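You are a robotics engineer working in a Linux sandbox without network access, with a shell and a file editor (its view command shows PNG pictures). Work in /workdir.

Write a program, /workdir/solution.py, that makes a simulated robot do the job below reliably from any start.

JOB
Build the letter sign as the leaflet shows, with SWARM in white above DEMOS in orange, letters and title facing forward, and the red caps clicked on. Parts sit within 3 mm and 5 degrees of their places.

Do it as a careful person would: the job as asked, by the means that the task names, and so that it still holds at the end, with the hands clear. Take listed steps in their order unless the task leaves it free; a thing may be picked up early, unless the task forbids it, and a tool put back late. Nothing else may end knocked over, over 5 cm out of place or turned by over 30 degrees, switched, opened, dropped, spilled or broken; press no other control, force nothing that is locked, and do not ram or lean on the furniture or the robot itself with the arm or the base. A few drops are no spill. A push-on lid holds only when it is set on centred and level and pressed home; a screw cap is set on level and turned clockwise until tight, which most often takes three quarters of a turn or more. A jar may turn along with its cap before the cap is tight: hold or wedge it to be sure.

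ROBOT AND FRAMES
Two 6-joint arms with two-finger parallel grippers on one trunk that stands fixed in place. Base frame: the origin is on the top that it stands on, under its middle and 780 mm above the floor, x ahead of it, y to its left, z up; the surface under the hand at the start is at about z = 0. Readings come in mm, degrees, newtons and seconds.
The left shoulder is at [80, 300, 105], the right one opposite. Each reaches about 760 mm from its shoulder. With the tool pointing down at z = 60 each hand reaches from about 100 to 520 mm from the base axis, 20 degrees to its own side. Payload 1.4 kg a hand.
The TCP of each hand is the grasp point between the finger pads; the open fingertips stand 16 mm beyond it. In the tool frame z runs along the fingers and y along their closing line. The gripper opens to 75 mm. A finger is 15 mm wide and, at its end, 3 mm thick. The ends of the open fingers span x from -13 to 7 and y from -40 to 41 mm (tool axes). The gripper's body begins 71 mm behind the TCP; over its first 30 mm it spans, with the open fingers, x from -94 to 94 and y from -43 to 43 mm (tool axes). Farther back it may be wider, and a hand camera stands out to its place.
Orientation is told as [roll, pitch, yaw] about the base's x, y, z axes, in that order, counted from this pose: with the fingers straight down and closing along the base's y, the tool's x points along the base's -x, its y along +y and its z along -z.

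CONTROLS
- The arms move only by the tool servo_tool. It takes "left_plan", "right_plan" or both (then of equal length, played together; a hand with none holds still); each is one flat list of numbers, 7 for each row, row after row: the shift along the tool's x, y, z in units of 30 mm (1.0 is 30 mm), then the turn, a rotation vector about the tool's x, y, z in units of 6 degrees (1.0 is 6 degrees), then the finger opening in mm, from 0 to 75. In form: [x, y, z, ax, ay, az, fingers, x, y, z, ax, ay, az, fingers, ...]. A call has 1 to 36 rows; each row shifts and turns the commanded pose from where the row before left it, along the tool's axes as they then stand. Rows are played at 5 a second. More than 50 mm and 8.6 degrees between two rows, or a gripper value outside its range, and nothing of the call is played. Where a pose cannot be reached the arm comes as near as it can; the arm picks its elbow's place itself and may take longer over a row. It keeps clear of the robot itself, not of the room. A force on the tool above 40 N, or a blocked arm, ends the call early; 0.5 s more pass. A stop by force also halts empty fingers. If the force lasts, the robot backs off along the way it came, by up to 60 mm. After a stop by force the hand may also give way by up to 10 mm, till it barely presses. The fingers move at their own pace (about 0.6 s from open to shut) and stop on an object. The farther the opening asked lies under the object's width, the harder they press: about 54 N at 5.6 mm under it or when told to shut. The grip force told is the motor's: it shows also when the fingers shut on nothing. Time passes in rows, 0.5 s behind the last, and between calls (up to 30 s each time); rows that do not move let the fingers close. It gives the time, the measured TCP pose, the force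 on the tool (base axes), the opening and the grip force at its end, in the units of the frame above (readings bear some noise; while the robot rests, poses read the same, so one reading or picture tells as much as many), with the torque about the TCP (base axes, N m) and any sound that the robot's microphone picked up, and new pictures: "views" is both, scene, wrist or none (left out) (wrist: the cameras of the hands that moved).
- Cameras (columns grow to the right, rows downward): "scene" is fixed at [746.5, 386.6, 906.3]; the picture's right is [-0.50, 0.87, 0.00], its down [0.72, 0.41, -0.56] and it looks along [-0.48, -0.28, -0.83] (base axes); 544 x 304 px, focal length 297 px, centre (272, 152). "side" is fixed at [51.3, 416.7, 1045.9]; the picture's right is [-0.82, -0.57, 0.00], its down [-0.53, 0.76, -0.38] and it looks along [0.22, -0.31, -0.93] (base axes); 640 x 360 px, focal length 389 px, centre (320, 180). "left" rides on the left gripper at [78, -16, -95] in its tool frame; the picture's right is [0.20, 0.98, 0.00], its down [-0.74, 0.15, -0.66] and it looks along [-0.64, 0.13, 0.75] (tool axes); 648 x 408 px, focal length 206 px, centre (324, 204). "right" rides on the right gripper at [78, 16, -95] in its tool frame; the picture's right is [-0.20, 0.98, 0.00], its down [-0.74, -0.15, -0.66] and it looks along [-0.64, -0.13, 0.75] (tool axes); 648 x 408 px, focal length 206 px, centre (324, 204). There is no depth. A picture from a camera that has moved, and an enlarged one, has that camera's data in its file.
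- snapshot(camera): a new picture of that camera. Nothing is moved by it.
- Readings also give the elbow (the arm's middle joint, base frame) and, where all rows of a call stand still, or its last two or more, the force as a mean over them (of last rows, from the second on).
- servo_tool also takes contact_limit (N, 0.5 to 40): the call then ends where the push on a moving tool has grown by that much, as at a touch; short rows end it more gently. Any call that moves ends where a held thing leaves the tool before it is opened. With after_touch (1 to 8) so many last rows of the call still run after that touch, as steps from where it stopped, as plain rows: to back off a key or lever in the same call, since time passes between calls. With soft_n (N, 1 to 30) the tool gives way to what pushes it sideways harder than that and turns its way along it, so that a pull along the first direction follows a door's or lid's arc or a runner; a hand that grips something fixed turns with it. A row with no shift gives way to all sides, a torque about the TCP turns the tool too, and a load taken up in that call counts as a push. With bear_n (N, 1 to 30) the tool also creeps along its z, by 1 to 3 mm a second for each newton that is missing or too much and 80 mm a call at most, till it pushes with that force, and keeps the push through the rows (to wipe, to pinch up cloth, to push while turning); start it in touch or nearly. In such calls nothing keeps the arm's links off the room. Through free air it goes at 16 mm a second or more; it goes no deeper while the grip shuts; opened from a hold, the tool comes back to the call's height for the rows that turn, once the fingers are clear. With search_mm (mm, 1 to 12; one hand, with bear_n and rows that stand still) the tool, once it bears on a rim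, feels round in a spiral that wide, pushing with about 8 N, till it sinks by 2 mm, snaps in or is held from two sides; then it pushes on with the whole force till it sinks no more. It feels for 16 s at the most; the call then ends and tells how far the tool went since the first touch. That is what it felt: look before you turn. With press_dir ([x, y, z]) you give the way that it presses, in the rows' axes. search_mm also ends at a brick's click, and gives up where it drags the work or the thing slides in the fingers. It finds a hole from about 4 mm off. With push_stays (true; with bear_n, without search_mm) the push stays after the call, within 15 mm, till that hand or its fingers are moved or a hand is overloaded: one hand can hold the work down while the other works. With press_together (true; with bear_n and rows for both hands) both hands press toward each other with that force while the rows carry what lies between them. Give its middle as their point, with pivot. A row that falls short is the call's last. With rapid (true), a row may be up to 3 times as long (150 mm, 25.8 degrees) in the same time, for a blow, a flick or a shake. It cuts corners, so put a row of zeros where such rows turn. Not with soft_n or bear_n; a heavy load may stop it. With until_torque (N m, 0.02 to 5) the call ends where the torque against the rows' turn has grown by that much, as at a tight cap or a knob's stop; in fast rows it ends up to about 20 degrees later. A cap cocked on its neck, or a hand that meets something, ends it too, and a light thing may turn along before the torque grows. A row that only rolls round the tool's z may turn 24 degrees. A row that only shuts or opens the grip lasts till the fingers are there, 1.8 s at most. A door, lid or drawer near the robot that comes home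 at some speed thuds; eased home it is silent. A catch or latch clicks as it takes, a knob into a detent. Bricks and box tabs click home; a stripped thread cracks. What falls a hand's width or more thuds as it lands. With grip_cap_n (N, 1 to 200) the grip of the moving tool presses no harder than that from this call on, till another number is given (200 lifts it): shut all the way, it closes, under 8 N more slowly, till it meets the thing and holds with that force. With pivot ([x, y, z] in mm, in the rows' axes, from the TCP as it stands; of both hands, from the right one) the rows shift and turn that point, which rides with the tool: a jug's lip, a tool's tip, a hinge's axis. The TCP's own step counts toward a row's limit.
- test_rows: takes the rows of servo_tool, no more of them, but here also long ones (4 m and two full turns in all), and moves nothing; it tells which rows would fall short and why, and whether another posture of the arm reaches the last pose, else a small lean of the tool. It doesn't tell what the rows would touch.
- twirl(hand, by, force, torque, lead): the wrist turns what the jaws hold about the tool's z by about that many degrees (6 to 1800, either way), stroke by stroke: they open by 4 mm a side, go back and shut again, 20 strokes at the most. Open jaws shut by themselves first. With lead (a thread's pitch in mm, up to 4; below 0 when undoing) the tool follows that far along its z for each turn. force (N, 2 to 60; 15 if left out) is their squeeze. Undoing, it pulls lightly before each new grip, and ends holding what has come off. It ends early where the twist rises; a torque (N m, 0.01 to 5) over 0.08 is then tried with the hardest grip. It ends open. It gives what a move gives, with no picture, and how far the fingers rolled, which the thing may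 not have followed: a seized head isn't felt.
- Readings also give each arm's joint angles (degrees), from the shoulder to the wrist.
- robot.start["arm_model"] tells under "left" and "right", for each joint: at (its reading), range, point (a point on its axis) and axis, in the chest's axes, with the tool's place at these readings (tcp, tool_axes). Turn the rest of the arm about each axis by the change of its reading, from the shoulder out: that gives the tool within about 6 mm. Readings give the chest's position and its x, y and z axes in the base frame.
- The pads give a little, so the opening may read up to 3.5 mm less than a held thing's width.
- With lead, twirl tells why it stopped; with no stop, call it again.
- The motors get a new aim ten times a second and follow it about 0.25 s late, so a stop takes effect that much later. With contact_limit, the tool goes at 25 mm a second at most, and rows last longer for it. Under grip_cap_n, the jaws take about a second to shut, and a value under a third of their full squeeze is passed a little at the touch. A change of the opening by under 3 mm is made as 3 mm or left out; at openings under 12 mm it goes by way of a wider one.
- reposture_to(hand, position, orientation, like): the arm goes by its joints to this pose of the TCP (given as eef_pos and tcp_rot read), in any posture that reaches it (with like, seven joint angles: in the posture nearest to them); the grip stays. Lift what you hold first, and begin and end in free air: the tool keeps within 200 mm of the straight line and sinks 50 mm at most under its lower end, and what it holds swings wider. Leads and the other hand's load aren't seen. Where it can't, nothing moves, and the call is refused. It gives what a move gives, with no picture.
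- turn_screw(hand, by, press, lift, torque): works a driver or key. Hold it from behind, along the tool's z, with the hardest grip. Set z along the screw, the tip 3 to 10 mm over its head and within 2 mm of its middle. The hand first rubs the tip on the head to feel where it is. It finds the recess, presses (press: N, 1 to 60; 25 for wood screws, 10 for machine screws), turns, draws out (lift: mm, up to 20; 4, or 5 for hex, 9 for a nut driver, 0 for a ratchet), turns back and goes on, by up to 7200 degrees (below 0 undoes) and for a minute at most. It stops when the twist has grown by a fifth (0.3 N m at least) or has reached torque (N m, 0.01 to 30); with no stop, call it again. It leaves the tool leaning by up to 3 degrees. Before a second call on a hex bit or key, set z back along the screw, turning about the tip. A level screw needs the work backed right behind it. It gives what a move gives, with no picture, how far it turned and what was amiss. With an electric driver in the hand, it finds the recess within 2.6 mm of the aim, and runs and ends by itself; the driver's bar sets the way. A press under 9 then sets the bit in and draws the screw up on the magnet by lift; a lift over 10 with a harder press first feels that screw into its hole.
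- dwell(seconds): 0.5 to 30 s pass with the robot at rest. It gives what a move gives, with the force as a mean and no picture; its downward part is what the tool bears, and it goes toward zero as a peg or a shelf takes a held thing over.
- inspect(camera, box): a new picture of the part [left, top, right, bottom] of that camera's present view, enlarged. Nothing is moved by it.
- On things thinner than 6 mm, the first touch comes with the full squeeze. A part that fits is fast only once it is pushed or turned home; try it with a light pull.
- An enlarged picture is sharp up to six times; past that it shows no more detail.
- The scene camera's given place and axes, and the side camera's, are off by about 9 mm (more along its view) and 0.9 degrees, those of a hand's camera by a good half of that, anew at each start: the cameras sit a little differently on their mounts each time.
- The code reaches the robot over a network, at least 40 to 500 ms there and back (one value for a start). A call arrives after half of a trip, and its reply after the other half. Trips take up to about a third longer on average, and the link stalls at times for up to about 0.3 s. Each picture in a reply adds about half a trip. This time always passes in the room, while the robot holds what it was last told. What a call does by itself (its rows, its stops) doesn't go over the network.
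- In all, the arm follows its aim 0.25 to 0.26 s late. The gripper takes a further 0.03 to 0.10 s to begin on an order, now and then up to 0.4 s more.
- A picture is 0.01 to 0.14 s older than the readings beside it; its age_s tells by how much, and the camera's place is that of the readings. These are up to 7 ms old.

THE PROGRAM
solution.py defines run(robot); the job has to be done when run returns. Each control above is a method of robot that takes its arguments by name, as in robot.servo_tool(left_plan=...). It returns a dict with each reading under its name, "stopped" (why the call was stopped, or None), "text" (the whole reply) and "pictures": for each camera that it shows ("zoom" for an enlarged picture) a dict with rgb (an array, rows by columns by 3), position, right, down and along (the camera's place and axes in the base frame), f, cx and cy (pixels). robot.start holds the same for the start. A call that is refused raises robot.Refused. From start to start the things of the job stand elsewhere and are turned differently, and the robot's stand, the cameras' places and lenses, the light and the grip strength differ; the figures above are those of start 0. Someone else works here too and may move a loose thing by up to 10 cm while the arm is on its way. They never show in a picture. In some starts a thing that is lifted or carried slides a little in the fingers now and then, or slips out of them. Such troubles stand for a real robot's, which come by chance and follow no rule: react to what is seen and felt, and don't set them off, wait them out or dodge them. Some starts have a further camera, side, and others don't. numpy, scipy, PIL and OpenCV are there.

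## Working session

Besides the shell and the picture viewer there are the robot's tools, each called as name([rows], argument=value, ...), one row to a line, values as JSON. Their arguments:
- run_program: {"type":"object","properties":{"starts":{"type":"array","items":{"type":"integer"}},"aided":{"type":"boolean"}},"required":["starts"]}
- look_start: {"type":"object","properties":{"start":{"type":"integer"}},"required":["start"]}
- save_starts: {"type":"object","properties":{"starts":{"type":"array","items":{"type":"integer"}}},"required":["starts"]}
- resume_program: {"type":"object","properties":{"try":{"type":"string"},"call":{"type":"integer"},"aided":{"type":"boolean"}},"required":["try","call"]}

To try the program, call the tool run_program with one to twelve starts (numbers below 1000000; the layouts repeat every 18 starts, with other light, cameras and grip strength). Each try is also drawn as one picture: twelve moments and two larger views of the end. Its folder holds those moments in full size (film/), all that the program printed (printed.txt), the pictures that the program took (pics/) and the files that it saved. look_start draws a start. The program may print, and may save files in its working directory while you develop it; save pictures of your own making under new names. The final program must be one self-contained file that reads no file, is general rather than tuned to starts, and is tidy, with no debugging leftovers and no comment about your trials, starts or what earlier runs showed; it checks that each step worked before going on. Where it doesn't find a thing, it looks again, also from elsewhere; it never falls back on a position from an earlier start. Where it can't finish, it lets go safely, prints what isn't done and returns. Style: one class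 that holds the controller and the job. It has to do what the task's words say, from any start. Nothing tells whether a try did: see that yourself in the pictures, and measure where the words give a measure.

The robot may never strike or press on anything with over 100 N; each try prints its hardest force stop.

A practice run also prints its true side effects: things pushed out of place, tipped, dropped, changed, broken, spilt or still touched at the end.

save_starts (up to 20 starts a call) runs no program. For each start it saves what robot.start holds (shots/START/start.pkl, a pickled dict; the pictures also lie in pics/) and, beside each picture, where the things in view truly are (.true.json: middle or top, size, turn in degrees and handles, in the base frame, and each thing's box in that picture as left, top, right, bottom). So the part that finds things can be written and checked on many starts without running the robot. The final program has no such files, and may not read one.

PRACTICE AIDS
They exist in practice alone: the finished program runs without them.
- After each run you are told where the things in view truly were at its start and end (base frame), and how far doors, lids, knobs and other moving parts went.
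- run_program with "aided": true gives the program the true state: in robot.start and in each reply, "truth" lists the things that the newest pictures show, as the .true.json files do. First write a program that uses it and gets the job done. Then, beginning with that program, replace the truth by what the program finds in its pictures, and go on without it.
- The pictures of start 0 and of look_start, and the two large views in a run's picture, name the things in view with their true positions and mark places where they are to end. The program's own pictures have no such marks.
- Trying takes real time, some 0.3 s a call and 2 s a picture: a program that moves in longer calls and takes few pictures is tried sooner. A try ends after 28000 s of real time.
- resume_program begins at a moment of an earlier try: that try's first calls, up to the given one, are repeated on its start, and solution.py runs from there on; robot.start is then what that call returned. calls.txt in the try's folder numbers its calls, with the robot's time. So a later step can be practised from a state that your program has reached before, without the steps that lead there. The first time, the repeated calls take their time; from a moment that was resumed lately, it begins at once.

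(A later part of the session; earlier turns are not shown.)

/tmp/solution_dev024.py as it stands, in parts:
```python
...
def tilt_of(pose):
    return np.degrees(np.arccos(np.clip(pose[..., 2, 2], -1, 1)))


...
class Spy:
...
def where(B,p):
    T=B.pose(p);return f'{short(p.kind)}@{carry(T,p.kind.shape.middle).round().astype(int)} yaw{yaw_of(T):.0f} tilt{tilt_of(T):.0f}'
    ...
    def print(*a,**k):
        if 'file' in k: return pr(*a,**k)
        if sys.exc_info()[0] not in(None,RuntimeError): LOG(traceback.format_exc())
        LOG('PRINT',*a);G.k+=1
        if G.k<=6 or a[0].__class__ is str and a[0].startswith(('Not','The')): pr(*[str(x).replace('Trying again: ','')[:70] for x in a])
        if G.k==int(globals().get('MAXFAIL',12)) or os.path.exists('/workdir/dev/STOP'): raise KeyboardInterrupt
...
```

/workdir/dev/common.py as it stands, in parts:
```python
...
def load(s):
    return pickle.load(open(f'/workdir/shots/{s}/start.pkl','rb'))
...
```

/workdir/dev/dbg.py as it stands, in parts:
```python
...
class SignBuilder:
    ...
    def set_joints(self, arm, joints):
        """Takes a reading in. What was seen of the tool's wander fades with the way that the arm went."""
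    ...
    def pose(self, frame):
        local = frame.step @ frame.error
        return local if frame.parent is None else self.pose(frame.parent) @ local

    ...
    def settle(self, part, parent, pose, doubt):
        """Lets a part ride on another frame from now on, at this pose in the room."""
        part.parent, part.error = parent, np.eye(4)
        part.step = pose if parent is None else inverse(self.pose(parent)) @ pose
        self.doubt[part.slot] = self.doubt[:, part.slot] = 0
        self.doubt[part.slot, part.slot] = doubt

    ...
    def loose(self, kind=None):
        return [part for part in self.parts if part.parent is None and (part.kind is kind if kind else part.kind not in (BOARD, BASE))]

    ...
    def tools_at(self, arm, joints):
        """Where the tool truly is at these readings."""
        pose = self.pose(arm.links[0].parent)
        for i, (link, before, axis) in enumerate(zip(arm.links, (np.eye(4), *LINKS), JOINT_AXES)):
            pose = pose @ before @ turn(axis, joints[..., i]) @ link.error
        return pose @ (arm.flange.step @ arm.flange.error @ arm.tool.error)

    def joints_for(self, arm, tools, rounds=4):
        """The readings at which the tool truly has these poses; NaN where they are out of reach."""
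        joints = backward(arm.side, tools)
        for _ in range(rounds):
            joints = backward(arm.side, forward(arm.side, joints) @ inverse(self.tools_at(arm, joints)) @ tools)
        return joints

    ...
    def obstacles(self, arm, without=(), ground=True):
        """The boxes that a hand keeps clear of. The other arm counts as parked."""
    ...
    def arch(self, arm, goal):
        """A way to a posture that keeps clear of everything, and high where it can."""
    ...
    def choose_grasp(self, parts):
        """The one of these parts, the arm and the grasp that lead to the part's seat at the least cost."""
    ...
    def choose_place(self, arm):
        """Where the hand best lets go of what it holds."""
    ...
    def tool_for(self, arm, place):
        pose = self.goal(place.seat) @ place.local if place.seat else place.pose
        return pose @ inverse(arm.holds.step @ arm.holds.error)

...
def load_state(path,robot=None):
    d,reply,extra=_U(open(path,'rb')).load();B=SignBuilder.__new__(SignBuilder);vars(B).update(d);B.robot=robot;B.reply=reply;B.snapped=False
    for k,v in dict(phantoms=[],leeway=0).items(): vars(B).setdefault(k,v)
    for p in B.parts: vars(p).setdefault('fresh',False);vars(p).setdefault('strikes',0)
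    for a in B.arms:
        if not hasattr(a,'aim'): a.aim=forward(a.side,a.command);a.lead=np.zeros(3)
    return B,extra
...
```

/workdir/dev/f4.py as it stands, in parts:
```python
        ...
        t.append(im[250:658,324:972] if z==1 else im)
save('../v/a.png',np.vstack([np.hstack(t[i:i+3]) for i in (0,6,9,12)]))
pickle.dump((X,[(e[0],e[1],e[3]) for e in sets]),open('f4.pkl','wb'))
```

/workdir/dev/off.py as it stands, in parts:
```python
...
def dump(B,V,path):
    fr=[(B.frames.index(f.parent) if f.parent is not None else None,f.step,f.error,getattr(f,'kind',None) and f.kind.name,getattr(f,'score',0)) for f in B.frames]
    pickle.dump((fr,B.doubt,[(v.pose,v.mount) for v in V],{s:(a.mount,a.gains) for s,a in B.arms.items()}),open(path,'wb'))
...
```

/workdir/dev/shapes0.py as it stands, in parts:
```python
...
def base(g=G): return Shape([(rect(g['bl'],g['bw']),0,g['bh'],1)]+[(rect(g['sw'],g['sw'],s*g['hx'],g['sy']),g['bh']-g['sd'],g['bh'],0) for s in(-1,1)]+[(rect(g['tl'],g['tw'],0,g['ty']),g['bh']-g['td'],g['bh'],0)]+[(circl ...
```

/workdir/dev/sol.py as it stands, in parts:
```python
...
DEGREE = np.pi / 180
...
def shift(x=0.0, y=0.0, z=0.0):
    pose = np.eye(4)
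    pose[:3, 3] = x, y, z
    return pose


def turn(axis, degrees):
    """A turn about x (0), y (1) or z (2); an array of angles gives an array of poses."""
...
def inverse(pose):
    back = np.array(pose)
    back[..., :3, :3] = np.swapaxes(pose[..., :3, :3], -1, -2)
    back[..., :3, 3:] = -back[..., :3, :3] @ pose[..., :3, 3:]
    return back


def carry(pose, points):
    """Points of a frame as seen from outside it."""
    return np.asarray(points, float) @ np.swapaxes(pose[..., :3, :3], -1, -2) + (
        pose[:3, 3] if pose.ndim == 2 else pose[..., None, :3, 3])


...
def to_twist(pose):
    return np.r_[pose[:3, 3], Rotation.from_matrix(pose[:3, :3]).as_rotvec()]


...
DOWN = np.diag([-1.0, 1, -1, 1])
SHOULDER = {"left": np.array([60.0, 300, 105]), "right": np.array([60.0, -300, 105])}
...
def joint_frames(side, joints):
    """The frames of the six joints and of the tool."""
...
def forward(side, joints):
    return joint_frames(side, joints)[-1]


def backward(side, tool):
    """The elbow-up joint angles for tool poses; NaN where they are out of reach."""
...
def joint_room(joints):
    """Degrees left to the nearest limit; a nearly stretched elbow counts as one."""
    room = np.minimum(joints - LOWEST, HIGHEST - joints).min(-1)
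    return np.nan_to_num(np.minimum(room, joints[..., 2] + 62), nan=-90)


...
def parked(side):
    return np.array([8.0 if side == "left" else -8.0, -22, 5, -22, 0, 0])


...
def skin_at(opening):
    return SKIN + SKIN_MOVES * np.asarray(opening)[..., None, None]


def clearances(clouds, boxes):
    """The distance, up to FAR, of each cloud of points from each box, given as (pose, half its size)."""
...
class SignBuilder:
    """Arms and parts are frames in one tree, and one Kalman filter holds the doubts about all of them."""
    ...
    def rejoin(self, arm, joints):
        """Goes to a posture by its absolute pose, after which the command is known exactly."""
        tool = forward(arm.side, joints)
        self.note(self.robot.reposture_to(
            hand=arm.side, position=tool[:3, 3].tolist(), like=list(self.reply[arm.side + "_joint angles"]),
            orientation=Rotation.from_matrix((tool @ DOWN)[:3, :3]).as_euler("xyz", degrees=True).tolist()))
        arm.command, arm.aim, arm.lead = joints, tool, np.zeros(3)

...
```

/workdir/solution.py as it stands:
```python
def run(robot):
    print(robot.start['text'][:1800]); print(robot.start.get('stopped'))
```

```bash
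cd /workdir/dev; cat > u1.py <<'E'
import pickle,re
from sol import *
np.set_printoptions(precision=0,suppress=True,linewidth=170)
o=pickle.load(open('../runs/023_start13/out.pkl','rb'))
Q=np.array([q for q,t in o]);bad=np.array(['short' in t for q,t in o])
def segd(P,a,b):
    d=b-a;s=(((P-a[:,None])*d[:,None]).sum(-1)/(d*d).sum(-1)[:,None]).clip(0,1)
    return np.linalg.norm(P-a[:,None]-s[...,None]*d[:,None],axis=-1)
F=joint_frames('right',Q);P=carry(F[-1],skin_at(40))
sh=F[1][:,:3,3];el=F[2][:,:3,3]
up=segd(P,sh,el);base=segd(P,np.tile([60,-300,0.],(len(Q),1)),np.tile([60,-300,100.],(len(Q),1)))
a,b=up.min(1),base.min(1)
H=np.zeros((12,12,2),int)
for x,y,z in zip(a,b,bad): H[min(int(x/10),11),min(int(y/10),11),int(z)]+=1
print('rows: upper arm dist/10, cols: base dist/10; good/bad')
for i in range(12): print(i*10,' '.join(f'{g:3d}/{d:<3d}' if g+d else '   .   ' for g,d in H[i]))
E
python3 u1.py
```

```text
rows: upper arm dist/10, cols: base dist/10; good/bad
0   0/12    0/17    0/21    0/5     0/5     1/5      .       .       .       .       .       .   
10   0/1     0/8     0/18    2/23    1/2     0/2     0/1      .       .       .       .       .   
20    .      0/1      .      1/12    0/24    1/6     1/1     0/2      .       .       .       .   
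30    .      0/1      .      0/1     2/9     4/42    2/3      .      1/0      .       .       .   
40    .       .       .       .      0/1     3/8     6/28    7/0     2/0     1/0      .       .   
50    .       .       .       .       .       .      2/2    10/18    5/0     2/0      .       .   
60    .       .       .       .       .       .       .      4/2    34/4     3/0     2/0     1/0  
70    .       .       .       .       .       .       .       .     10/1    18/1     4/0     3/0  
80    .       .       .       .       .       .       .       .       .      3/0    32/3    15/0  
90    .       .       .       .       .       .       .       .       .       .      4/0    42/1  
100    .       .       .       .       .       .       .       .       .       .      1/0    42/0  
110    .       .       .       .       .       .       .       .       .       .       .    137/0  
```

```bash
cd /workdir; (cat dev/sol.py; cat <<'E'

def segd(P,a,b):
    d=b-a;s=(((P-a)@d)/(d@d)).clip(0,1)
    return np.linalg.norm(P-a-s[:,None]*d,axis=-1).min()
def run(robot):
    import pickle
    seed=int(abs(robot.start['left_eef_pos'][0]*1000+robot.start['right_eef_pos'][1]*10));rng=np.random.default_rng(seed)
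    B=SignBuilder(robot);out=[]
    for arm in B.arms: B.rejoin(arm,parked(arm.side))
    n=0
    while n<1300:
        arm=B.arms[n%2];s=1 if arm.side=='left' else -1;mode=rng.choice(3,p=[.6,.3,.1])
        if mode==0: r,a=rng.uniform(60,260),rng.uniform(-120,100);p=[60+r*np.cos(a*DEGREE),s*(300+r*np.sin(a*DEGREE))]
        elif mode==1: p=[rng.uniform(40,220),s*rng.uniform(-200,200)]
        else: p=[rng.uniform(100,500),s*rng.uniform(-100,600)]
        z=rng.uniform(10,110) if rng.random()<.7 else rng.uniform(110,280)
        lean=rng.uniform(0,62)*rng.uniform(0,1)**.5
        tool=shift(*p,z)@turn(2,rng.uniform(0,360))@turn(0,lean)@turn(2,rng.uniform(0,360))@DOWN
        q=backward(arm.side,tool);op=float(rng.choice([20,45,75]))
        if not joint_room(q)>2.5: continue
        P=carry(tool,skin_at(op))
        if P[:,2].min()<-1: continue
        F=joint_frames(arm.side,q)
        own=min(segd(P,F[1][:3,3],F[2][:3,3]),segd(P,SHOULDER[arm.side]*[1,1,0],SHOULDER[arm.side]))
        tr=clearances(P[None],[(shift(0,0,500),(68+45,48+45,500))]).min()+45
        ot=segd(P,SHOULDER[arm.side]*[1,-1,0],SHOULDER[arm.side]*[1,-1,2])
        if mode==0 and not 35<own<105: continue
        if mode==1 and not(own>80 and -15<min(tr,ot-45)<70): continue
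        if mode==2 and own<80: continue
        n+=1;rows=[];aim=arm.aim
        for p in forward(arm.side,np.linspace(arm.command,q,5)[1:]):
            t=to_twist(inverse(aim)@p);aim=p;rows+=[*t[:3]/30,*t[3:]/DEGREE/6,op]
        try: t=robot.test_rows(**{arm.side+'_plan':[float(x) for x in rows]})['text']
        except robot.Refused as e: t='REF'+str(e)
        out.append((arm.side,q,op,mode,t))
    pickle.dump(out,open('out.pkl','wb'))
E
) > solution.py
```

```text
(no output)
```

run_program(starts=[0,1,2,3], aided=true)

```text
start 0: the program ran to its end; ended at 168 s after 1302 calls; force stops 0; side effects: none; picture: runs/026_start0/film.png
truly, at the start (base frame, mm): sign base middle [281.0, 132.0, 28.0], turned -90.0 degrees; title block middle [247.0, -113.0, 20.0], turned -90.0 degrees; letter rail middle [394.0, 132.0, 14.0], turned -90.0 degrees; letter rail middle [463.0, 132.0, 14.0], turned -90.0 degrees; square riser middle [457.0, -118.0, 55.0], turned -90.0 degrees; square riser middle [457.0, -193.0, 55.0], turned -90.0 degrees; sign letter s middle [168.0, -85.0, 12.0], turned -111.0 degrees; sign letter w middle [317.0, 462.0, 32.0], turned -90.0 degrees; sign letter a middle [407.0, -166.0, 32.0], turned -72.0 degrees; sign letter r middle [230.0, 396.0, 32.0], turned -128.0 degrees; sign letter m middle [382.0, 462.0, 32.0], turned -90.0 degrees; sign letter d middle [297.0, 370.0, 32.0], turned -94.0 degrees; sign letter e middle [214.0, -208.0, 32.0], turned -26.0 degrees; sign letter m middle [251.0, 472.0, 32.0], turned 56.0 degrees; sign letter o middle [322.0, -154.0, 32.0], turned -113.0 degrees; sign letter s middle [408.0, 364.0, 32.0], turned -4.0 degrees
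truly, at the end (base frame, mm): sign base middle [281.0, 132.0, 28.0], turned -90.0 degrees; title block middle [247.0, -113.0, 20.0], turned -90.0 degrees; letter rail middle [394.0, 132.0, 14.0], turned -90.0 degrees; letter rail middle [463.0, 132.0, 14.0], turned -90.0 degrees; square riser middle [457.0, -118.0, 55.0], turned -90.0 degrees; square riser middle [457.0, -193.0, 55.0], turned -90.0 degrees; sign letter s middle [168.0, -85.0, 12.0], turned -111.0 degrees; sign letter w middle [317.0, 462.0, 32.0], turned -90.0 degrees; sign letter a middle [407.0, -166.0, 32.0], turned -72.0 degrees; sign letter r middle [230.0, 396.0, 32.0], turned -128.0 degrees; sign letter m middle [382.0, 462.0, 32.0], turned -90.0 degrees; sign letter d middle [297.0, 370.0, 32.0], turned -94.0 degrees; sign letter e middle [214.0, -208.0, 32.0], turned -26.0 degrees; sign letter m middle [251.0, 472.0, 32.0], turned 56.0 degrees; sign letter o middle [322.0, -154.0, 32.0], turned -113.0 degrees; sign letter s middle [408.0, 364.0, 32.0], turned -4.0 degrees

start 1: the program ran to its end; ended at 95 s after 1302 calls; force stops 0; side effects: none; picture: runs/026_start1/film.png
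truly, at the start (base frame, mm): sign base middle [281.0, 182.0, 28.0], turned -90.0 degrees; title block middle [208.0, -53.0, 20.0], turned -162.0 degrees; letter rail middle [394.0, 182.0, 14.0], turned -90.0 degrees; letter rail middle [463.0, 182.0, 14.0], turned -90.0 degrees; square riser middle [457.0, -68.0, 55.0], turned -90.0 degrees; square riser middle [457.0, -143.0, 55.0], turned -90.0 degrees; sign letter s middle [291.0, -97.0, 32.0], turned 65.0 degrees; sign letter w middle [317.0, 512.0, 32.0], turned -90.0 degrees; sign letter a middle [419.0, -91.0, 32.0], turned -89.0 degrees; sign letter r middle [252.0, 427.0, 32.0], turned -90.0 degrees; sign letter m middle [396.0, 503.0, 32.0], turned -124.0 degrees; sign letter d middle [317.0, 427.0, 32.0], turned -90.0 degrees; sign letter e middle [215.0, -149.0, 32.0], turned 33.0 degrees; sign letter m middle [252.0, 512.0, 32.0], turned -90.0 degrees; sign letter o middle [373.0, -139.0, 32.0], turned -113.0 degrees; sign letter s middle [382.0, 427.0, 32.0], turned -90.0 degrees
truly, at the end (base frame, mm): sign base middle [281.0, 182.0, 28.0], turned -90.0 degrees; title block middle [208.0, -53.0, 20.0], turned -162.0 degrees; letter rail middle [394.0, 182.0, 14.0], turned -90.0 degrees; letter rail middle [463.0, 182.0, 14.0], turned -90.0 degrees; square riser middle [457.0, -68.0, 55.0], turned -90.0 degrees; square riser middle [457.0, -143.0, 55.0], turned -90.0 degrees; sign letter s middle [291.0, -97.0, 32.0], turned 65.0 degrees; sign letter w middle [317.0, 512.0, 32.0], turned -90.0 degrees; sign letter a middle [419.0, -91.0, 32.0], turned -89.0 degrees; sign letter r middle [252.0, 427.0, 32.0], turned -90.0 degrees; sign letter m middle [396.0, 503.0, 32.0], turned -124.0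 degrees; sign letter d middle [317.0, 427.0, 32.0], turned -90.0 degrees; sign letter e middle [215.0, -149.0, 32.0], turned 33.0 degrees; sign letter m middle [252.0, 512.0, 32.0], turned -90.0 degrees; sign letter o middle [373.0, -139.0, 32.0], turned -113.0 degrees; sign letter s middle [382.0, 427.0, 32.0], turned -90.0 degrees

start 2: the program ran to its end; ended at 197 s after 1302 calls; force stops 0; side effects: none; picture: runs/026_start2/film.png
truly, at the start (base frame, mm): sign base middle [226.0, 71.0, 28.0], turned -108.0 degrees; title block middle [217.0, -163.0, 20.0], turned 116.0 degrees; letter rail middle [394.0, 82.0, 14.0], turned -90.0 degrees; letter rail middle [463.0, 82.0, 14.0], turned -90.0 degrees; square riser middle [457.0, -168.0, 55.0], turned -90.0 degrees; square riser middle [457.0, -243.0, 55.0], turned -90.0 degrees; sign letter s middle [312.0, -163.0, 32.0], turned -90.0 degrees; sign letter w middle [326.0, 395.0, 32.0], turned -1.0 degrees; sign letter a middle [373.0, -240.0, 32.0], turned 50.0 degrees; sign letter r middle [225.0, 315.0, 32.0], turned -157.0 degrees; sign letter m middle [382.0, 412.0, 32.0], turned -90.0 degrees; sign letter d middle [328.0, 315.0, 32.0], turned 103.0 degrees; sign letter e middle [388.0, -144.0, 32.0], turned -51.0 degrees; sign letter m middle [231.0, 378.0, 32.0], turned -81.0 degrees; sign letter o middle [317.0, -248.0, 32.0], turned -90.0 degrees; sign letter s middle [421.0, 332.0, 32.0], turned -114.0 degrees
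truly, at the end (base frame, mm): sign base middle [226.0, 71.0, 28.0], turned -108.0 degrees; title block middle [217.0, -163.0, 20.0], turned 116.0 degrees; letter rail middle [394.0, 82.0, 14.0], turned -90.0 degrees; letter rail middle [463.0, 82.0, 14.0], turned -90.0 degrees; square riser middle [457.0, -168.0, 55.0], turned -90.0 degrees; square riser middle [457.0, -243.0, 55.0], turned -90.0 degrees; sign letter s middle [312.0, -163.0, 32.0], turned -90.0 degrees; sign letter w middle [326.0, 395.0, 32.0], turned -1.0 degrees; sign letter a middle [373.0, -240.0, 32.0], turned 50.0 degrees; sign letter r middle [225.0, 315.0, 32.0], turned -157.0 degrees; sign letter m middle [382.0, 412.0, 32.0], turned -90.0 degrees; sign letter d middle [328.0, 315.0, 32.0], turned 103.0 degrees; sign letter e middle [388.0, -144.0, 32.0], turned -51.0 degrees; sign letter m middle [231.0, 378.0, 32.0], turned -81.0 degrees; sign letter o middle [317.0, -248.0, 32.0], turned -90.0 degrees; sign letter s middle [421.0, 332.0, 32.0], turned -114.0 degrees

start 3: the program ran to its end; ended at 217 s after 1302 calls; force stops 0; side effects: none; picture: runs/026_start3/film.png
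truly, at the start (base frame, mm): sign base middle [281.0, 82.0, 28.0], turned -90.0 degrees; title block middle [214.0, -131.0, 20.0], turned 25.0 degrees; letter rail middle [394.0, 82.0, 14.0], turned -90.0 degrees; letter rail middle [463.0, 82.0, 14.0], turned -90.0 degrees; square riser middle [457.0, -168.0, 55.0], turned -90.0 degrees; square riser middle [457.0, -243.0, 55.0], turned -90.0 degrees; sign letter s middle [254.0, -193.0, 32.0], turned -170.0 degrees; sign letter w middle [317.0, 412.0, 32.0], turned -90.0 degrees; sign letter a middle [340.0, -218.0, 32.0], turned -134.0 degrees; sign letter r middle [252.0, 327.0, 32.0], turned -90.0 degrees; sign letter m middle [382.0, 412.0, 32.0], turned -90.0 degrees; sign letter d middle [317.0, 327.0, 32.0], turned -90.0 degrees; sign letter e middle [252.0, -253.0, 32.0], turned -90.0 degrees; sign letter m middle [217.0, 401.0, 32.0], turned -137.0 degrees; sign letter o middle [401.0, -245.0, 32.0], turned -97.0 degrees; sign letter s middle [382.0, 327.0, 32.0], turned -90.0 degrees
truly, at the end (base frame, mm): sign base middle [281.0, 82.0, 28.0], turned -90.0 degrees; title block middle [214.0, -131.0, 20.0], turned 25.0 degrees; letter rail middle [394.0, 82.0, 14.0], turned -90.0 degrees; letter rail middle [463.0, 82.0, 14.0], turned -90.0 degrees; square riser middle [457.0, -168.0, 55.0], turned -90.0 degrees; square riser middle [457.0, -243.0, 55.0], turned -90.0 degrees; sign letter s middle [254.0, -193.0, 32.0], turned -170.0 degrees; sign letter w middle [317.0, 412.0, 32.0], turned -90.0 degrees; sign letter a middle [340.0, -218.0, 32.0], turned -134.0 degrees; sign letter r middle [252.0, 327.0, 32.0], turned -90.0 degrees; sign letter m middle [382.0, 412.0, 32.0], turned -90.0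 degrees; sign letter d middle [317.0, 327.0, 32.0], turned -90.0 degrees; sign letter e middle [252.0, -253.0, 32.0], turned -90.0 degrees; sign letter m middle [217.0, 401.0, 32.0], turned -137.0 degrees; sign letter o middle [401.0, -245.0, 32.0], turned -97.0 degrees; sign letter s middle [382.0, 327.0, 32.0], turned -90.0 degrees
```

```bash
cd /workdir/dev; cat > u2.py <<'E'
import pickle,re,collections
from sol import *
np.set_printoptions(precision=0,suppress=True,linewidth=170)
o=sum([pickle.load(open(f'../runs/026_start{s}/out.pkl','rb')) for s in range(4)],[])
c=collections.Counter((m,re.sub(r'[-\d.]+','#',t).split('(')[-1].split('; it does')[0][:150]) for s,q,op,m,t in o)
for k,v in sorted(c.items()): print(v,k)
D=[(s,q,op,m,'no clear posture' in t) for s,q,op,m,t in o if 'every row' in t or 'no clear posture' in t]
pickle.dump(D,open('selfcol.pkl','wb'))
E
python3 u2.py
```

```text
2055 (0, 'every row is in reach')
20 (0, "row #: the arm would meet the robot's body; short by # mm and # degrees; another posture of the arm reaches the last pose)")
471 (0, "row #: the arm would meet the robot's body; short by # mm and # degrees; no clear posture reaches the last pose from here")
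289 (0, "row #: the arm would meet the robot's body; short by # mm and # degrees; no clear posture reaches the last pose from here)")
1423 (1, 'every row is in reach')
14 (1, 'row #: the arm would meet the other arm; short by # mm and # degrees; no clear posture reaches the last pose from here')
1 (1, 'row #: the arm would meet the other arm; short by # mm and # degrees; no clear posture reaches the last pose from here)')
1 (1, "row #: the arm would meet the robot's body; short by # mm and # degrees; another posture of the arm reaches the last pose)")
34 (1, "row #: the arm would meet the robot's body; short by # mm and # degrees; no clear posture reaches the last pose from here")
26 (1, "row #: the arm would meet the robot's body; short by # mm and # degrees; no clear posture reaches the last pose from here)")
860 (2, 'every row is in reach')
1 (2, "row #: the arm would meet the robot's body; short by # mm and # degrees; another posture of the arm reaches the last pose)")
5 (2, "row #: the arm would meet the robot's body; short by # mm and # degrees; no clear posture reaches the last pose from here")
```

```bash
cd /workdir/dev; cat > u3.py <<'E'
import pickle
from sol import *
from scipy.optimize import minimize
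np.set_printoptions(precision=0,suppress=True,linewidth=170)
D=pickle.load(open('selfcol.pkl','rb'))
side=np.array([d[0] for d in D]);Q=np.array([d[1] for d in D]);op=np.array([d[2] for d in D]);mode=np.array([d[3] for d in D]);bad=np.array([d[4] for d in D])
F=[np.where((side=='left')[:,None,None],a,b) for a,b in zip(joint_frames('left',Q),joint_frames('right',Q))]
P=carry(F[-1],skin_at(op))
def local(f): return carry(inverse(f),P)
def boxd(L,mid,half):
    g=abs(L-mid)-half
    return (np.linalg.norm(g.clip(0),axis=-1)+g.max(-1).clip(None,0))
def table(a,b,m):
    H=np.zeros((12,12,2),int)
    for x,y,z in zip(a[m],b[m],bad[m]): H[int(np.clip(x/10,0,11)),int(np.clip(y/10,0,11)),int(z)]+=1
    for i in range(12): print(f'{i*10:3d}',' '.join(f'{g:3d}/{d:<3d}' if g+d else '   .   ' for g,d in H[i]))
U=local(F[1]);S=P-F[0][:,None,:3,3]
if __name__=='__main__':
    up=boxd(U,[0,0,132],[0,0,132]);base=boxd(S,[0,0,-52],[0,0,52]);tr=boxd(P,[0,0,500],[68,48,500])
    table(up.min(1),base.min(1),mode==0);print()
    table(tr.min(1)+30,0*tr.min(1),mode==1)
    m=(mode==2)&bad;print(Q[m])
    m=(mode==0)&bad&(up.min(1)>65)&(base.min(1)>65)
    for i in np.flatnonzero(m)[:25]: print(side[i],Q[i],op[i],F[-1][i,:3,3],up[i].min().round(),skin_at(op[i])[up[i].argmin()],base[i].min().round(),skin_at(op[i])[base[i].argmin()],tr[i].min().round())
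E
python3 u3.py
```

```text
  0    .       .       .       .       .       .       .       .       .       .       .       .   
 10    .       .       .       .       .       .       .       .       .       .       .       .   
 20    .       .       .       .       .       .       .       .       .       .       .       .   
 30    .       .       .      0/2     3/32   18/87   12/5     9/1     7/1     3/0      .       .   
 40    .       .       .      0/1     1/8    19/71   57/145  34/3    21/2    16/1    12/2     3/0  
 50    .       .       .       .      0/2     5/5    42/51  100/100  30/1    21/0    15/1    13/2  
 60    .       .       .       .       .      0/3     4/5    53/29  211/62   28/1    17/0    27/4  
 70    .       .       .       .       .      0/1      .      4/2    59/14  203/32   46/3    42/2  
 80    .       .       .       .       .       .       .      0/1     3/0    67/9   195/26   89/8  
 90    .       .       .       .       .       .       .       .       .       .     49/6   337/17 
100    .       .       .       .       .       .       .       .       .       .       .    180/12 
110    .       .       .       .       .       .       .       .       .       .       .       .   

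  0    .       .       .       .       .       .       .       .       .       .       .       .   
 10 100/2      .       .       .       .       .       .       .       .       .       .       .   
 20 200/6      .       .       .       .       .       .       .       .       .       .       .   
 30 169/8      .       .       .       .       .       .       .       .       .       .       .   
 40 168/5      .       .       .       .       .       .       .       .       .       .       .   
 50 151/8      .       .       .       .       .       .       .       .       .       .       .   
 60 137/12     .       .       .       .       .       .       .       .       .       .       .   
 70 159/7      .       .       .       .       .       .       .       .       .       .       .   
 80 144/8      .       .       .       .       .       .       .       .       .       .       .   
 90 105/8      .       .       .       .       .       .       .       .       .       .       .   
100  44/7      .       .       .       .       .       .       .       .       .       .       .   
110  46/4      .       .       .       .       .       .       .       .       .       .       .   
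[[-87.  21.  12. -34.   1. -65.]
 [ 87.   1.  31. -34.   3. 103.]
 [-82.   6.  30. -44.  18.  90.]
 [ 95.  20.  23. -19. -34. -68.]
 [ 86.  14.  17. -40.   4.  70.]]
left [-90.   7.  17.  -9.  -9.   7.] 20.0 [ 27. 102. 104.] 92.0 [ 93.  29. -82.] 159.0 [ 93.  29. -82.] -48.0
left [-105.    7.   29.  -22.   -0.    9.] 20.0 [  6. 125.  51.] 84.0 [ 93.  29. -82.] 120.0 [ 93.  29. -82.] -44.0
left [-71. -27.  56. -30.  -0.  88.] 45.0 [ 67. 145.  36.] 81.0 [-40.  47. -66.] 101.0 [-40.  47. -66.] 43.0
right [-100.   -8.   42.   -9.   25.  105.] 20.0 [  66. -434.   54.] 94.0 [ -4.  43. -60.] 114.0 [ -4.  43. -60.] 361.0
right [-32. -23.  49. -18.  -5.  58.] 20.0 [ 122. -398.   64.] 65.0 [  4.  43. -60.] 82.0 [ 12.  43. -60.] 299.0
left [-99.  -5.  33. -27.   5.  12.] 45.0 [ 33. 106.  67.] 84.0 [ 93.  29. -82.] 110.0 [ 93.  29. -82.] -38.0
right [ 76.   4.  39. -13.  17. -29.] 75.0 [  20. -174.   67.] 77.0 [  6. -52. -31.] 90.0 [  5. -40.  16.] 3.0
left [ 88.  -6.  43. -18.  19.  99.] 45.0 [ 54. 451.  34.] 101.0 [-17.  47. -52.] 121.0 [-17.  47. -52.] 372.0
left [ -1. -33.  44.  -5.   3.  80.] 20.0 [156. 262.  98.] 66.0 [-24.  22. -24.] 85.0 [-17.  22. -24.] 134.0
left [-108.   -9.   28.  -12.    3.   24.] 45.0 [  3. 150. 107.] 73.0 [ 93.  29. -82.] 123.0 [ 93.  29. -82.] -6.0
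right [100. -27.  52. -23.   1.  64.] 20.0 [  77. -174.   51.] 67.0 [ 12.  43. -60.] 85.0 [ 12.  43. -60.] 56.0
left [108. -24.  47. -22.   1.  44.] 45.0 [ 48. 427.  63.] 70.0 [  6.  47. -52.] 90.0 [  6.  47. -52.] 316.0
right [105.  18.  14.  -5.   6. -15.] 75.0 [ -18. -118.   84.] 92.0 [ 93. -29. -82.] 174.0 [  5. -40.  16.] -46.0
right [-61.   4.  45. -21. -16.  56.] 45.0 [  45. -442.   37.] 93.0 [  6.  47. -52.] 110.0 [  6.  47. -52.] 362.0
right [ 84.  18.  36. -28.  41.  -3.] 20.0 [ -31. -119.   35.] 82.0 [  93.  -29. -110.] 113.0 [ 93. -29. -82.] -47.0
right [107.  -3.  31. -31.  -8.  -4.] 20.0 [ 15. -86.  64.] 103.0 [ 93.   0. -82.] 127.0 [ 93.   0. -82.] -47.0
left [-111.   -4.   41.  -39.   -1.   17.] 20.0 [-27. 120.  28.] 81.0 [ 93.  29. -82.] 101.0 [ 93.  29. -82.] -24.0
left [-73.  -2.  44. -26.   4.  47.] 45.0 [ 78. 165.  24.] 92.0 [ 73.  29. -82.] 108.0 [ 83.  29. -82.] 23.0
left [-127.  -36.   57.  -24.   20.   99.] 20.0 [ -6. 183.  42.] 65.0 [-30.  43. -78.] 84.0 [-30.  43. -78.] 73.0
right [107. -11.  38. -38.  11. -25.] 45.0 [ -52. -104.   67.] 101.0 [  93.  -29. -110.] 122.0 [ 93. -29. -82.] -30.0
right [-42.  -8.  46. -14.  -2.  66.] 45.0 [ 102. -400.   52.] 66.0 [ -1.  47. -52.] 79.0 [-6. 25. 16.] 307.0
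left [-75.  23.  28. -16. -22.  19.] 20.0 [ 31. 122.  36.] 92.0 [ 93.  29. -82.] 144.0 [ 93.  29. -82.] -12.0
left [-123.  -14.   50.  -23.   19.  106.] 75.0 [ -6. 170.  23.] 72.0 [-40.  62. -52.] 91.0 [-40.  62. -52.] 32.0
left [-102.  -19.   44.  -23.    3.   38.] 45.0 [ 12. 172.  65.] 71.0 [ 83.  29. -82.] 87.0 [ 93.  29. -82.] 17.0
left [ 84. -20.  50. -28.   7.  70.] 20.0 [ 97. 444.  39.] 88.0 [ 12.  43. -60.] 107.0 [ 12.  43. -60.] 347.0
```

```bash
cd /workdir/dev; cat > u4.py <<'E'
from u3 import *
sg=np.where(side=='left',1,-1)[:,None]
G=(P*np.stack([1+0*sg,sg,1+0*sg],-1))[~bad].reshape(-1,3)
ims=[]
for z0,z1 in ((-5,15),(15,35),(35,60),(60,90),(90,130),(130,200)):
    im=np.zeros((300,620,3),'u1');g=G[(G[:,2]>z0)&(G[:,2]<=z1)]
    r,c=(g[:,0]+80).astype(int),(g[:,1]+100).astype(int);m=(r>=0)&(r<300)&(c>=0)&(c<620);im[r[m],c[m]]=255
    for y in range(-100,520,50): cv2.line(im,(y+100,0),(y+100,299),(0,0,160));cv2.putText(im,str(y),(y+100,12),0,.35,(0,255,255))
    for x in range(-50,220,50): cv2.line(im,(0,x+80),(619,x+80),(0,0,160));cv2.putText(im,str(x),(0,x+80),0,.35,(0,255,255))
    cv2.putText(im,f'z {z0}..{z1}',(250,35),0,.6,(0,255,0),2);ims.append(im)
A=np.vstack([np.hstack(ims[i:i+2]) for i in (0,2,4)])
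L=U[~bad].reshape(-1,3);L=L*1;ims=[]
for z0,z1 in ((-30,30),(30,100),(100,180),(180,300)):
    im=np.zeros((300,310,3),'u1');g=L[(L[:,2]>z0)&(L[:,2]<=z1)]
    r,c=(g[:,0]+100).astype(int),(g[:,1]+155).astype(int);m=(r>=0)&(r<300)&(c>=0)&(c<310);im[r[m],c[m]]=255
    for y in range(-150,160,50): cv2.line(im,(y+155,0),(y+155,299),(0,0,160));cv2.putText(im,str(y),(y+155,12),0,.35,(0,255,255))
    for x in range(-50,220,50): cv2.line(im,(0,x+100),(619,x+100),(0,0,160));cv2.putText(im,str(x),(0,x+100),0,.35,(0,255,255))
    cv2.putText(im,f'upper z {z0}..{z1}',(50,35),0,.6,(0,255,0),2);ims.append(im)
cv2.imwrite('../v/a.png',np.vstack([A,np.hstack(ims)]))
E
python3 u4.py
```

```text
(no output)
```

View /workdir/v/a.png

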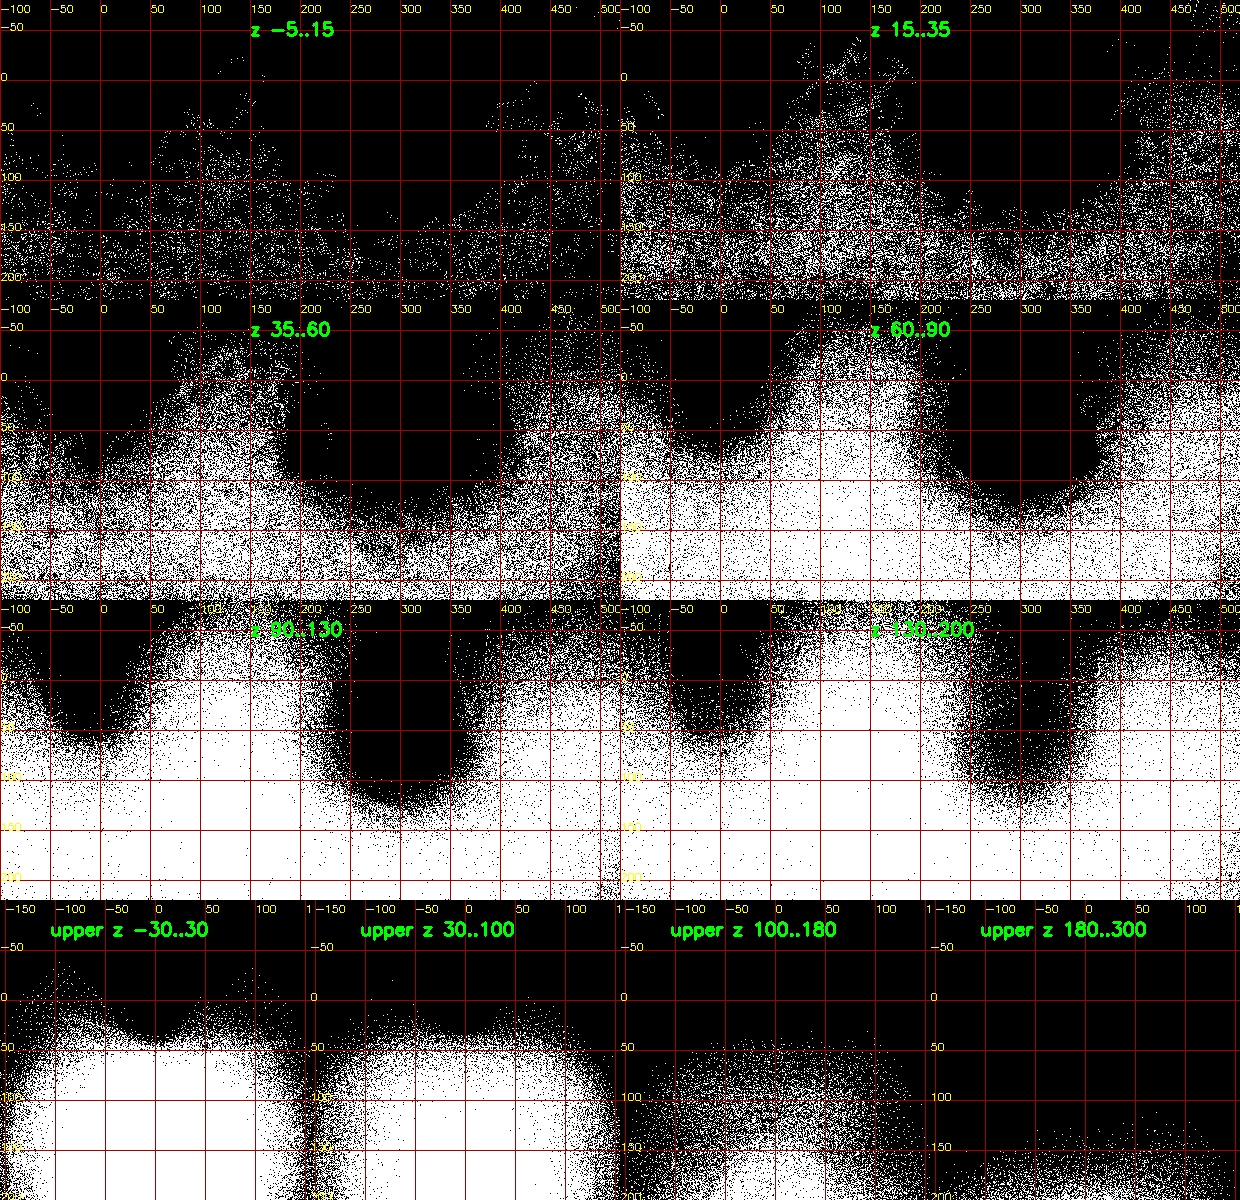

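```bash
cd /workdir/dev; cat > u5.py <<'E'
from u3 import *
import sys
m=(mode!=1)|bad|(np.arange(len(bad))%6==0)
tr=boxd(P,[0,0,500],[68,48,500]).min(1);m&=tr>5
oth=np.where(side=='left',-1,1);m&=np.hypot(P[...,0]-60,P[...,1]-300*oth[:,None]).min(1)>130
S0=S[m].astype('f4');U0=U[m].astype('f4');b=bad[m];W=local(F[0])[m].astype('f4');T=F[-1][m]
keep=np.argsort(np.minimum(boxd(S0,[0,0,-80],[30,80,30]),boxd(U0,[0,0,100],[0,0,130])),1)[:,:140]
S0,U0,W=[np.take_along_axis(A,keep[...,None],1) for A in(S0,U0,W)]
def gaps(x):
    return np.array([boxd(S0,[x[0],0,-105],x[1:4]).min(1)-x[4],boxd(W,[x[5],0,-105],x[6:9]).min(1)-x[9],boxd(U0,[x[10],0,132],[x[11],x[12],132]).min(1)-x[13]])
def loss(x):
    g=gaps(x).min(0);p=.01+.98/(1+np.exp(np.clip(g/4,-30,30)));return -np.where(b,np.log(p),np.log(1-p)).sum()
x=np.array([0,40,100,25,25, 0,35,35,140,25, 0,10,10,25.])
r=minimize(loss,x,method='Powell',options=dict(maxfev=1500,xtol=.5,ftol=1e-3));x=r.x;print(x,r.fun,len(b),b.sum())
G=gaps(x);g=G.min(0)
for lo in range(-24,40,4): k=(g>=lo)&(g<lo+4);print(lo,k.sum(),b[k].sum(),[int((b&k&(G.argmin(0)==j)).sum()) for j in range(3)])
for i in np.flatnonzero(b&(g>10))[:30]:
    j=np.flatnonzero(m)[i];print(side[j],Q[j],op[j],T[i,:3,3],G[:,i],'lean',round(180-tilt_of(T[i])))
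E
time python3 u5.py
```

```text
[ -2.  28. 107.  41.  17.  14.  31. -24. 114.  41. -18.  12.  28.  26.] 667.862730415758 3576 695
-24 27 26 [26, 0, 0]
-20 50 49 [47, 1, 1]
-16 70 66 [27, 39, 0]
-12 133 123 [44, 77, 2]
-8 171 124 [37, 81, 6]
-4 180 93 [28, 59, 6]
0 154 66 [20, 42, 4]
4 178 50 [16, 28, 6]
8 175 23 [7, 11, 5]
12 164 11 [5, 6, 0]
16 139 2 [1, 1, 0]
20 159 1 [0, 1, 0]
24 172 0 [0, 0, 0]
28 139 1 [1, 0, 0]
32 142 0 [0, 0, 0]
36 143 0 [0, 0, 0]
right [114.  -3.  57. -48. -53.  71.] 20.0 [135. -82.  66.] [ 28.  68. 102.] lean 53
right [ 77. -14.  51. -34.   4.  55.] 20.0 [ 120. -158.   23.] [13. 36. 63.] lean 4
left [ 62. -39.  62. -36.  -1. -98.] 20.0 [102. 462.  34.] [12. 18. 52.] lean 13
left [ 64. -29.  49. -34.  28.  -9.] 75.0 [ 53. 475.  86.] [34. 16. 11.] lean 31
left [10. -4. 40. -8. -1. 37.] 20.0 [155. 286.  78.] [41. 13. 27.] lean 28
right [126. -46.  66. -39. -17.  78.] 20.0 [  47. -130.   51.] [12. 14. 45.] lean 25
right [-85. -42.  66. -44.  -4. -98.] 20.0 [ 108. -479.   32.] [15. 23. 56.] lean 21
right [ 13. -16.  52. -33. -21.  22.] 20.0 [ 201. -346.   42.] [72. 27. 12.] lean 22
left [ 15. -36.  45.  -8.  -7.  42.] 20.0 [148. 273. 105.] [51. 11. 24.] lean 7
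right [ -7. -47.  47. -11.  19. -36.] 45.0 [ 149. -233.  118.] [53. 12. 23.] lean 22
right [ 64. -50.  45.  -9.  13. -39.] 20.0 [  36. -201.  126.] [48. 23. 34.] lean 19
right [ -9.  -1.  55. -27. -18.  61.] 20.0 [ 135. -400.   21.] [12. 17. 44.] lean 32
left [-23. -29.  57. -16. -38.  44.] 20.0 [ 71. 157.  99.] [29. 14. 26.] lean 40
right [ 60. -30.  57. -35.   4. -78.] 20.0 [  92. -137.   38.] [18. 34. 65.] lean 9
left [-42.   9.  37. -12. -11. -39.] 20.0 [139. 224.  49.] [16. 19. 29.] lean 36
right [-90. -13.  50. -12.  13. -65.] 20.0 [ 137. -383.   65.] [15. 11. 40.] lean 27
right [-61. -49.  48. -16.   2. -56.] 20.0 [ 150. -378.  107.] [54. 13. 36.] lean 18
left [-61. -29.  58. -32.   6. -50.] 20.0 [160. 223.  31.] [18. 11. 31.] lean 6
left [-14. -33.  55. -27.  20. -33.] 20.0 [184. 352.  66.] [67. 15. 23.] lean 21
left [ 56. -10.  49. -14.   0.  62.] 20.0 [139. 351.  48.] [15. 10. 38.] lean 24
right [ 37. -33.  43.  -7.  -5. -77.] 20.0 [ 128. -213.  102.] [37. 15. 48.] lean 6
left [ -4. -36.  45.  -9.  -0.  76.] 20.0 [161. 250. 100.] [58. 13. 46.] lean 0
right [ 16. -48.  41.  -8.   1.  46.] 20.0 [ 158. -302.  130.] [77. 17. 41.] lean 15
left [-113.  -15.   51.  -32.    9.  -50.] 20.0 [ 61. 147.  36.] [12. 39. 64.] lean 10
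right [ 77. -22.  58. -43.   9. -57.] 20.0 [  33. -134.   19.] [10. 40. 63.] lean 11
real	1m37.067s
user	1m36.646s
sys	0m0.671s
```

```bash
cd /workdir/dev; cat > u6.py <<'E'
from u3 import *
import sys
m=(mode!=1)|bad|(np.arange(len(bad))%6==0)
tr=boxd(P,[0,0,500],[68,48,500]).min(1);m&=tr>5
oth=np.where(side=='left',-1,1);m&=np.hypot(P[...,0]-60,P[...,1]-300*oth[:,None]).min(1)>130
b=bad[m];o=op[m];sg=np.where(side=='left',1,-1)[m]
T=F[-1][m];TS=T.copy();TS[:,:3,3]-=F[0][m][:,:3,3];TW=inverse(F[0][m])@T;TU=inverse(F[1][m])@T
K=int(sys.argv[1]);rng=np.random.default_rng(int(sys.argv[2]))
def soft(g,t): 
    lo=g.min(-1,keepdims=True);return lo[...,0]-t*np.log(np.exp(-(g-lo)/t).sum(-1))
def gaps(x,t=.01):
    h=x[13:].reshape(-1,5)
    pts=np.concatenate([np.stack([h[:,0]+0*o[:,None],s*(h[:,1]+h[:,4]/100*(o[:,None]-45)),h[:,2]+0*o[:,None]],-1) for s in(1,-1)],1);r=np.r_[h[:,3],h[:,3]]
    A,Bq,C=[carry(X,pts) for X in(TS,TW,TU)]
    return np.stack([soft(boxd(A,[x[0],0,-105],abs(x[1:4]))-r-x[4],t),soft(boxd(Bq,[x[5],0,-105],[abs(x[6]),0,x[7]])-r-x[8],t),soft(boxd(C,[x[9],0,132],[abs(x[10]),abs(x[11]),132])-r-x[12],t)],-1)
def loss(x,t,w):
    g=soft(gaps(x,t),t);p=.003+.994/(1+np.exp(np.clip(g/w,-30,30)));return -np.where(b,np.log(p),np.log(1-p)).sum()
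H=np.array([[0,25,5,10,50],[-10,35,-40,20,50],[70,10,-95,25,0],[-44,0,-90,50,0],[-75,30,-55,20,50],[20,10,-90,30,0],[-44,0,-170,40,0]])[:K]+rng.normal(size=(K,5))*3
x=np.r_[0,28,107,41,17, 5,10,120,45, 0,10,10,25.,H.ravel()]
for t,w in((3,5),(1.5,2.5),(.7,1.5)):
    r=minimize(loss,x,args=(t,w),method='L-BFGS-B',options=dict(maxiter=45,eps=.02));x=r.x;print(round(r.fun),(b!=(gaps(x).min(1)<0)).sum(),flush=True)
print(x[:13]);print(x[13:].reshape(-1,5))
G=gaps(x);g=G.min(1)
for lo in range(-12,16,3): k=(g>=lo)&(g<lo+3);print(lo,k.sum(),b[k].sum(),[int((b&k&(G.argmin(1)==j)).sum()) for j in range(3)],end=' | ')
print((b&(g>15)).sum(),(~b&(g<-12)).sum())
E
export OMP_NUM_THREADS=1 OPENBLAS_NUM_THREADS=1; time (python3 u6.py 4 0 > /tmp/a.txt & python3 u6.py 6 1 > /tmp/b.txt; wait); cat /tmp/a.txt /tmp/b.txt
```

```text
344 104
273 111
277 107
[ -5.  24.  89.  51.  17.  14.  19. 111.  33.   1.  11.  15.  27.]
[[   1.   40.    4.    7.    5.]
 [ -14.   28.  -56.   38.   -4.]
 [  77.   11. -106.   19.    3.]
 [ -64.  -33.  -63.   32.   -5.]]
-12 91 91 [39, 49, 3] | -9 82 80 [36, 39, 5] | -6 97 83 [26, 51, 6] | -3 99 69 [26, 32, 11] | 0 125 42 [15, 19, 8] | 3 139 11 [4, 2, 5] | 6 108 3 [0, 0, 3] | 9 129 1 [0, 0, 1] | 12 103 1 [1, 0, 0] | 15 128 0 [0, 0, 0] | 1 2
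343 100
271 107
272 100
[ -5.  21.  89.  48.  17.  15.  20. 111.  29.  -3.   7.  13.  31.]
[[  -1.   38.    2.   13.    1.]
 [ -11.   33.  -57.   36.   -4.]
 [  81.   14. -105.   18.    4.]
 [ -53.   25.  -62.   41.    2.]
 [ -82.   47.  -62.   17.   10.]
 [   7.    7.  -81.   22.   -3.]]
-12 76 76 [39, 35, 2] | -9 87 86 [35, 45, 6] | -6 87 74 [23, 45, 6] | -3 101 73 [19, 44, 10] | 0 123 41 [18, 17, 6] | 3 130 10 [3, 0, 7] | 6 110 2 [1, 0, 1] | 9 129 2 [1, 0, 1] | 12 107 0 [0, 0, 0] | 15 128 0 [0, 0, 0] | 1 2
real	1m31.375s
user	2m20.413s
sys	0m1.152s
```

```bash
cd /workdir/dev; sed -n '/def vantages/,/^def /p' ../src/p4*.py; cat > u7.py <<'E'
from dbg import *
B,_=load_state('/workdir/runs/024_start14/state1.pkl')
B.seat=B.seats[1];part=B.loose(B.seat.kind)[0];B.settle(part,None,shift(125,-71,0)@turn(2,30),0)
g=B.choose_grasp([part]);arm=g.arm;print(arm.side,g.cost)
tool=shift(z=16)@B.pose(part)@g.pose;B.set_joints(arm,B.joints_for(arm,tool));print(arm.joints)
B.settle(part,arm.tool,shift(z=16)@B.pose(part)@g.alike,0);arm.holds,arm.width=part,g.width;B.busy=arm
pl=B.choose_place(arm);t=B.tool_for(arm,pl);goal=B.joints_for(arm,shift(z=40)@t);print(goal,B.floor)
cloud,boxes=B.cloud(arm),B.obstacles(arm)
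way=np.linspace(arm.joints,goal,12);c=clearances(carry(B.tools_at(arm,way),cloud),boxes);print(c.min(1),c.argmin(1));print(carry(B.tools_at(arm,way),cloud)[...,2].min(1))
try: B.arch(arm,goal);print('ok')
except RuntimeError as e: print(e)
E
python3 u7.py
```

```text
def vantages(side):
    """Postures to look from."""
    joints = CHANCE.uniform([-110, -40, -55, -80, -55, -110], [110, 50, 65, -8, 55, 110], (60000, 6))
    tools = forward(side, joints)
    x, z = tools[:, 0, 3], tools[:, 2, 3]
    return joints[(x > 130) & (x < 470) & (z > 80) & (z < 290) & (tools[:, 2, 2] < -0.6)][:7000]


def view_worth(lens, cameras, points, faces):
left 1.5625012594828078
[-75.22  21.03   7.87 -30.82   0.44 102.22]
[-58.28   9.92  14.05 -25.21   0.94 -34.53] 0
[ 17.     1.94 -21.7  -18.57 -14.47  -4.15  11.06  25.13  23.22  25.12  28.05  30.  ] [10  1  1  1  1  1  1 14 14 14 14  0]
[17.   20.55 24.04 27.47 30.86 34.19 37.47 40.7  43.88 46.99 50.04 52.98]
ok
```

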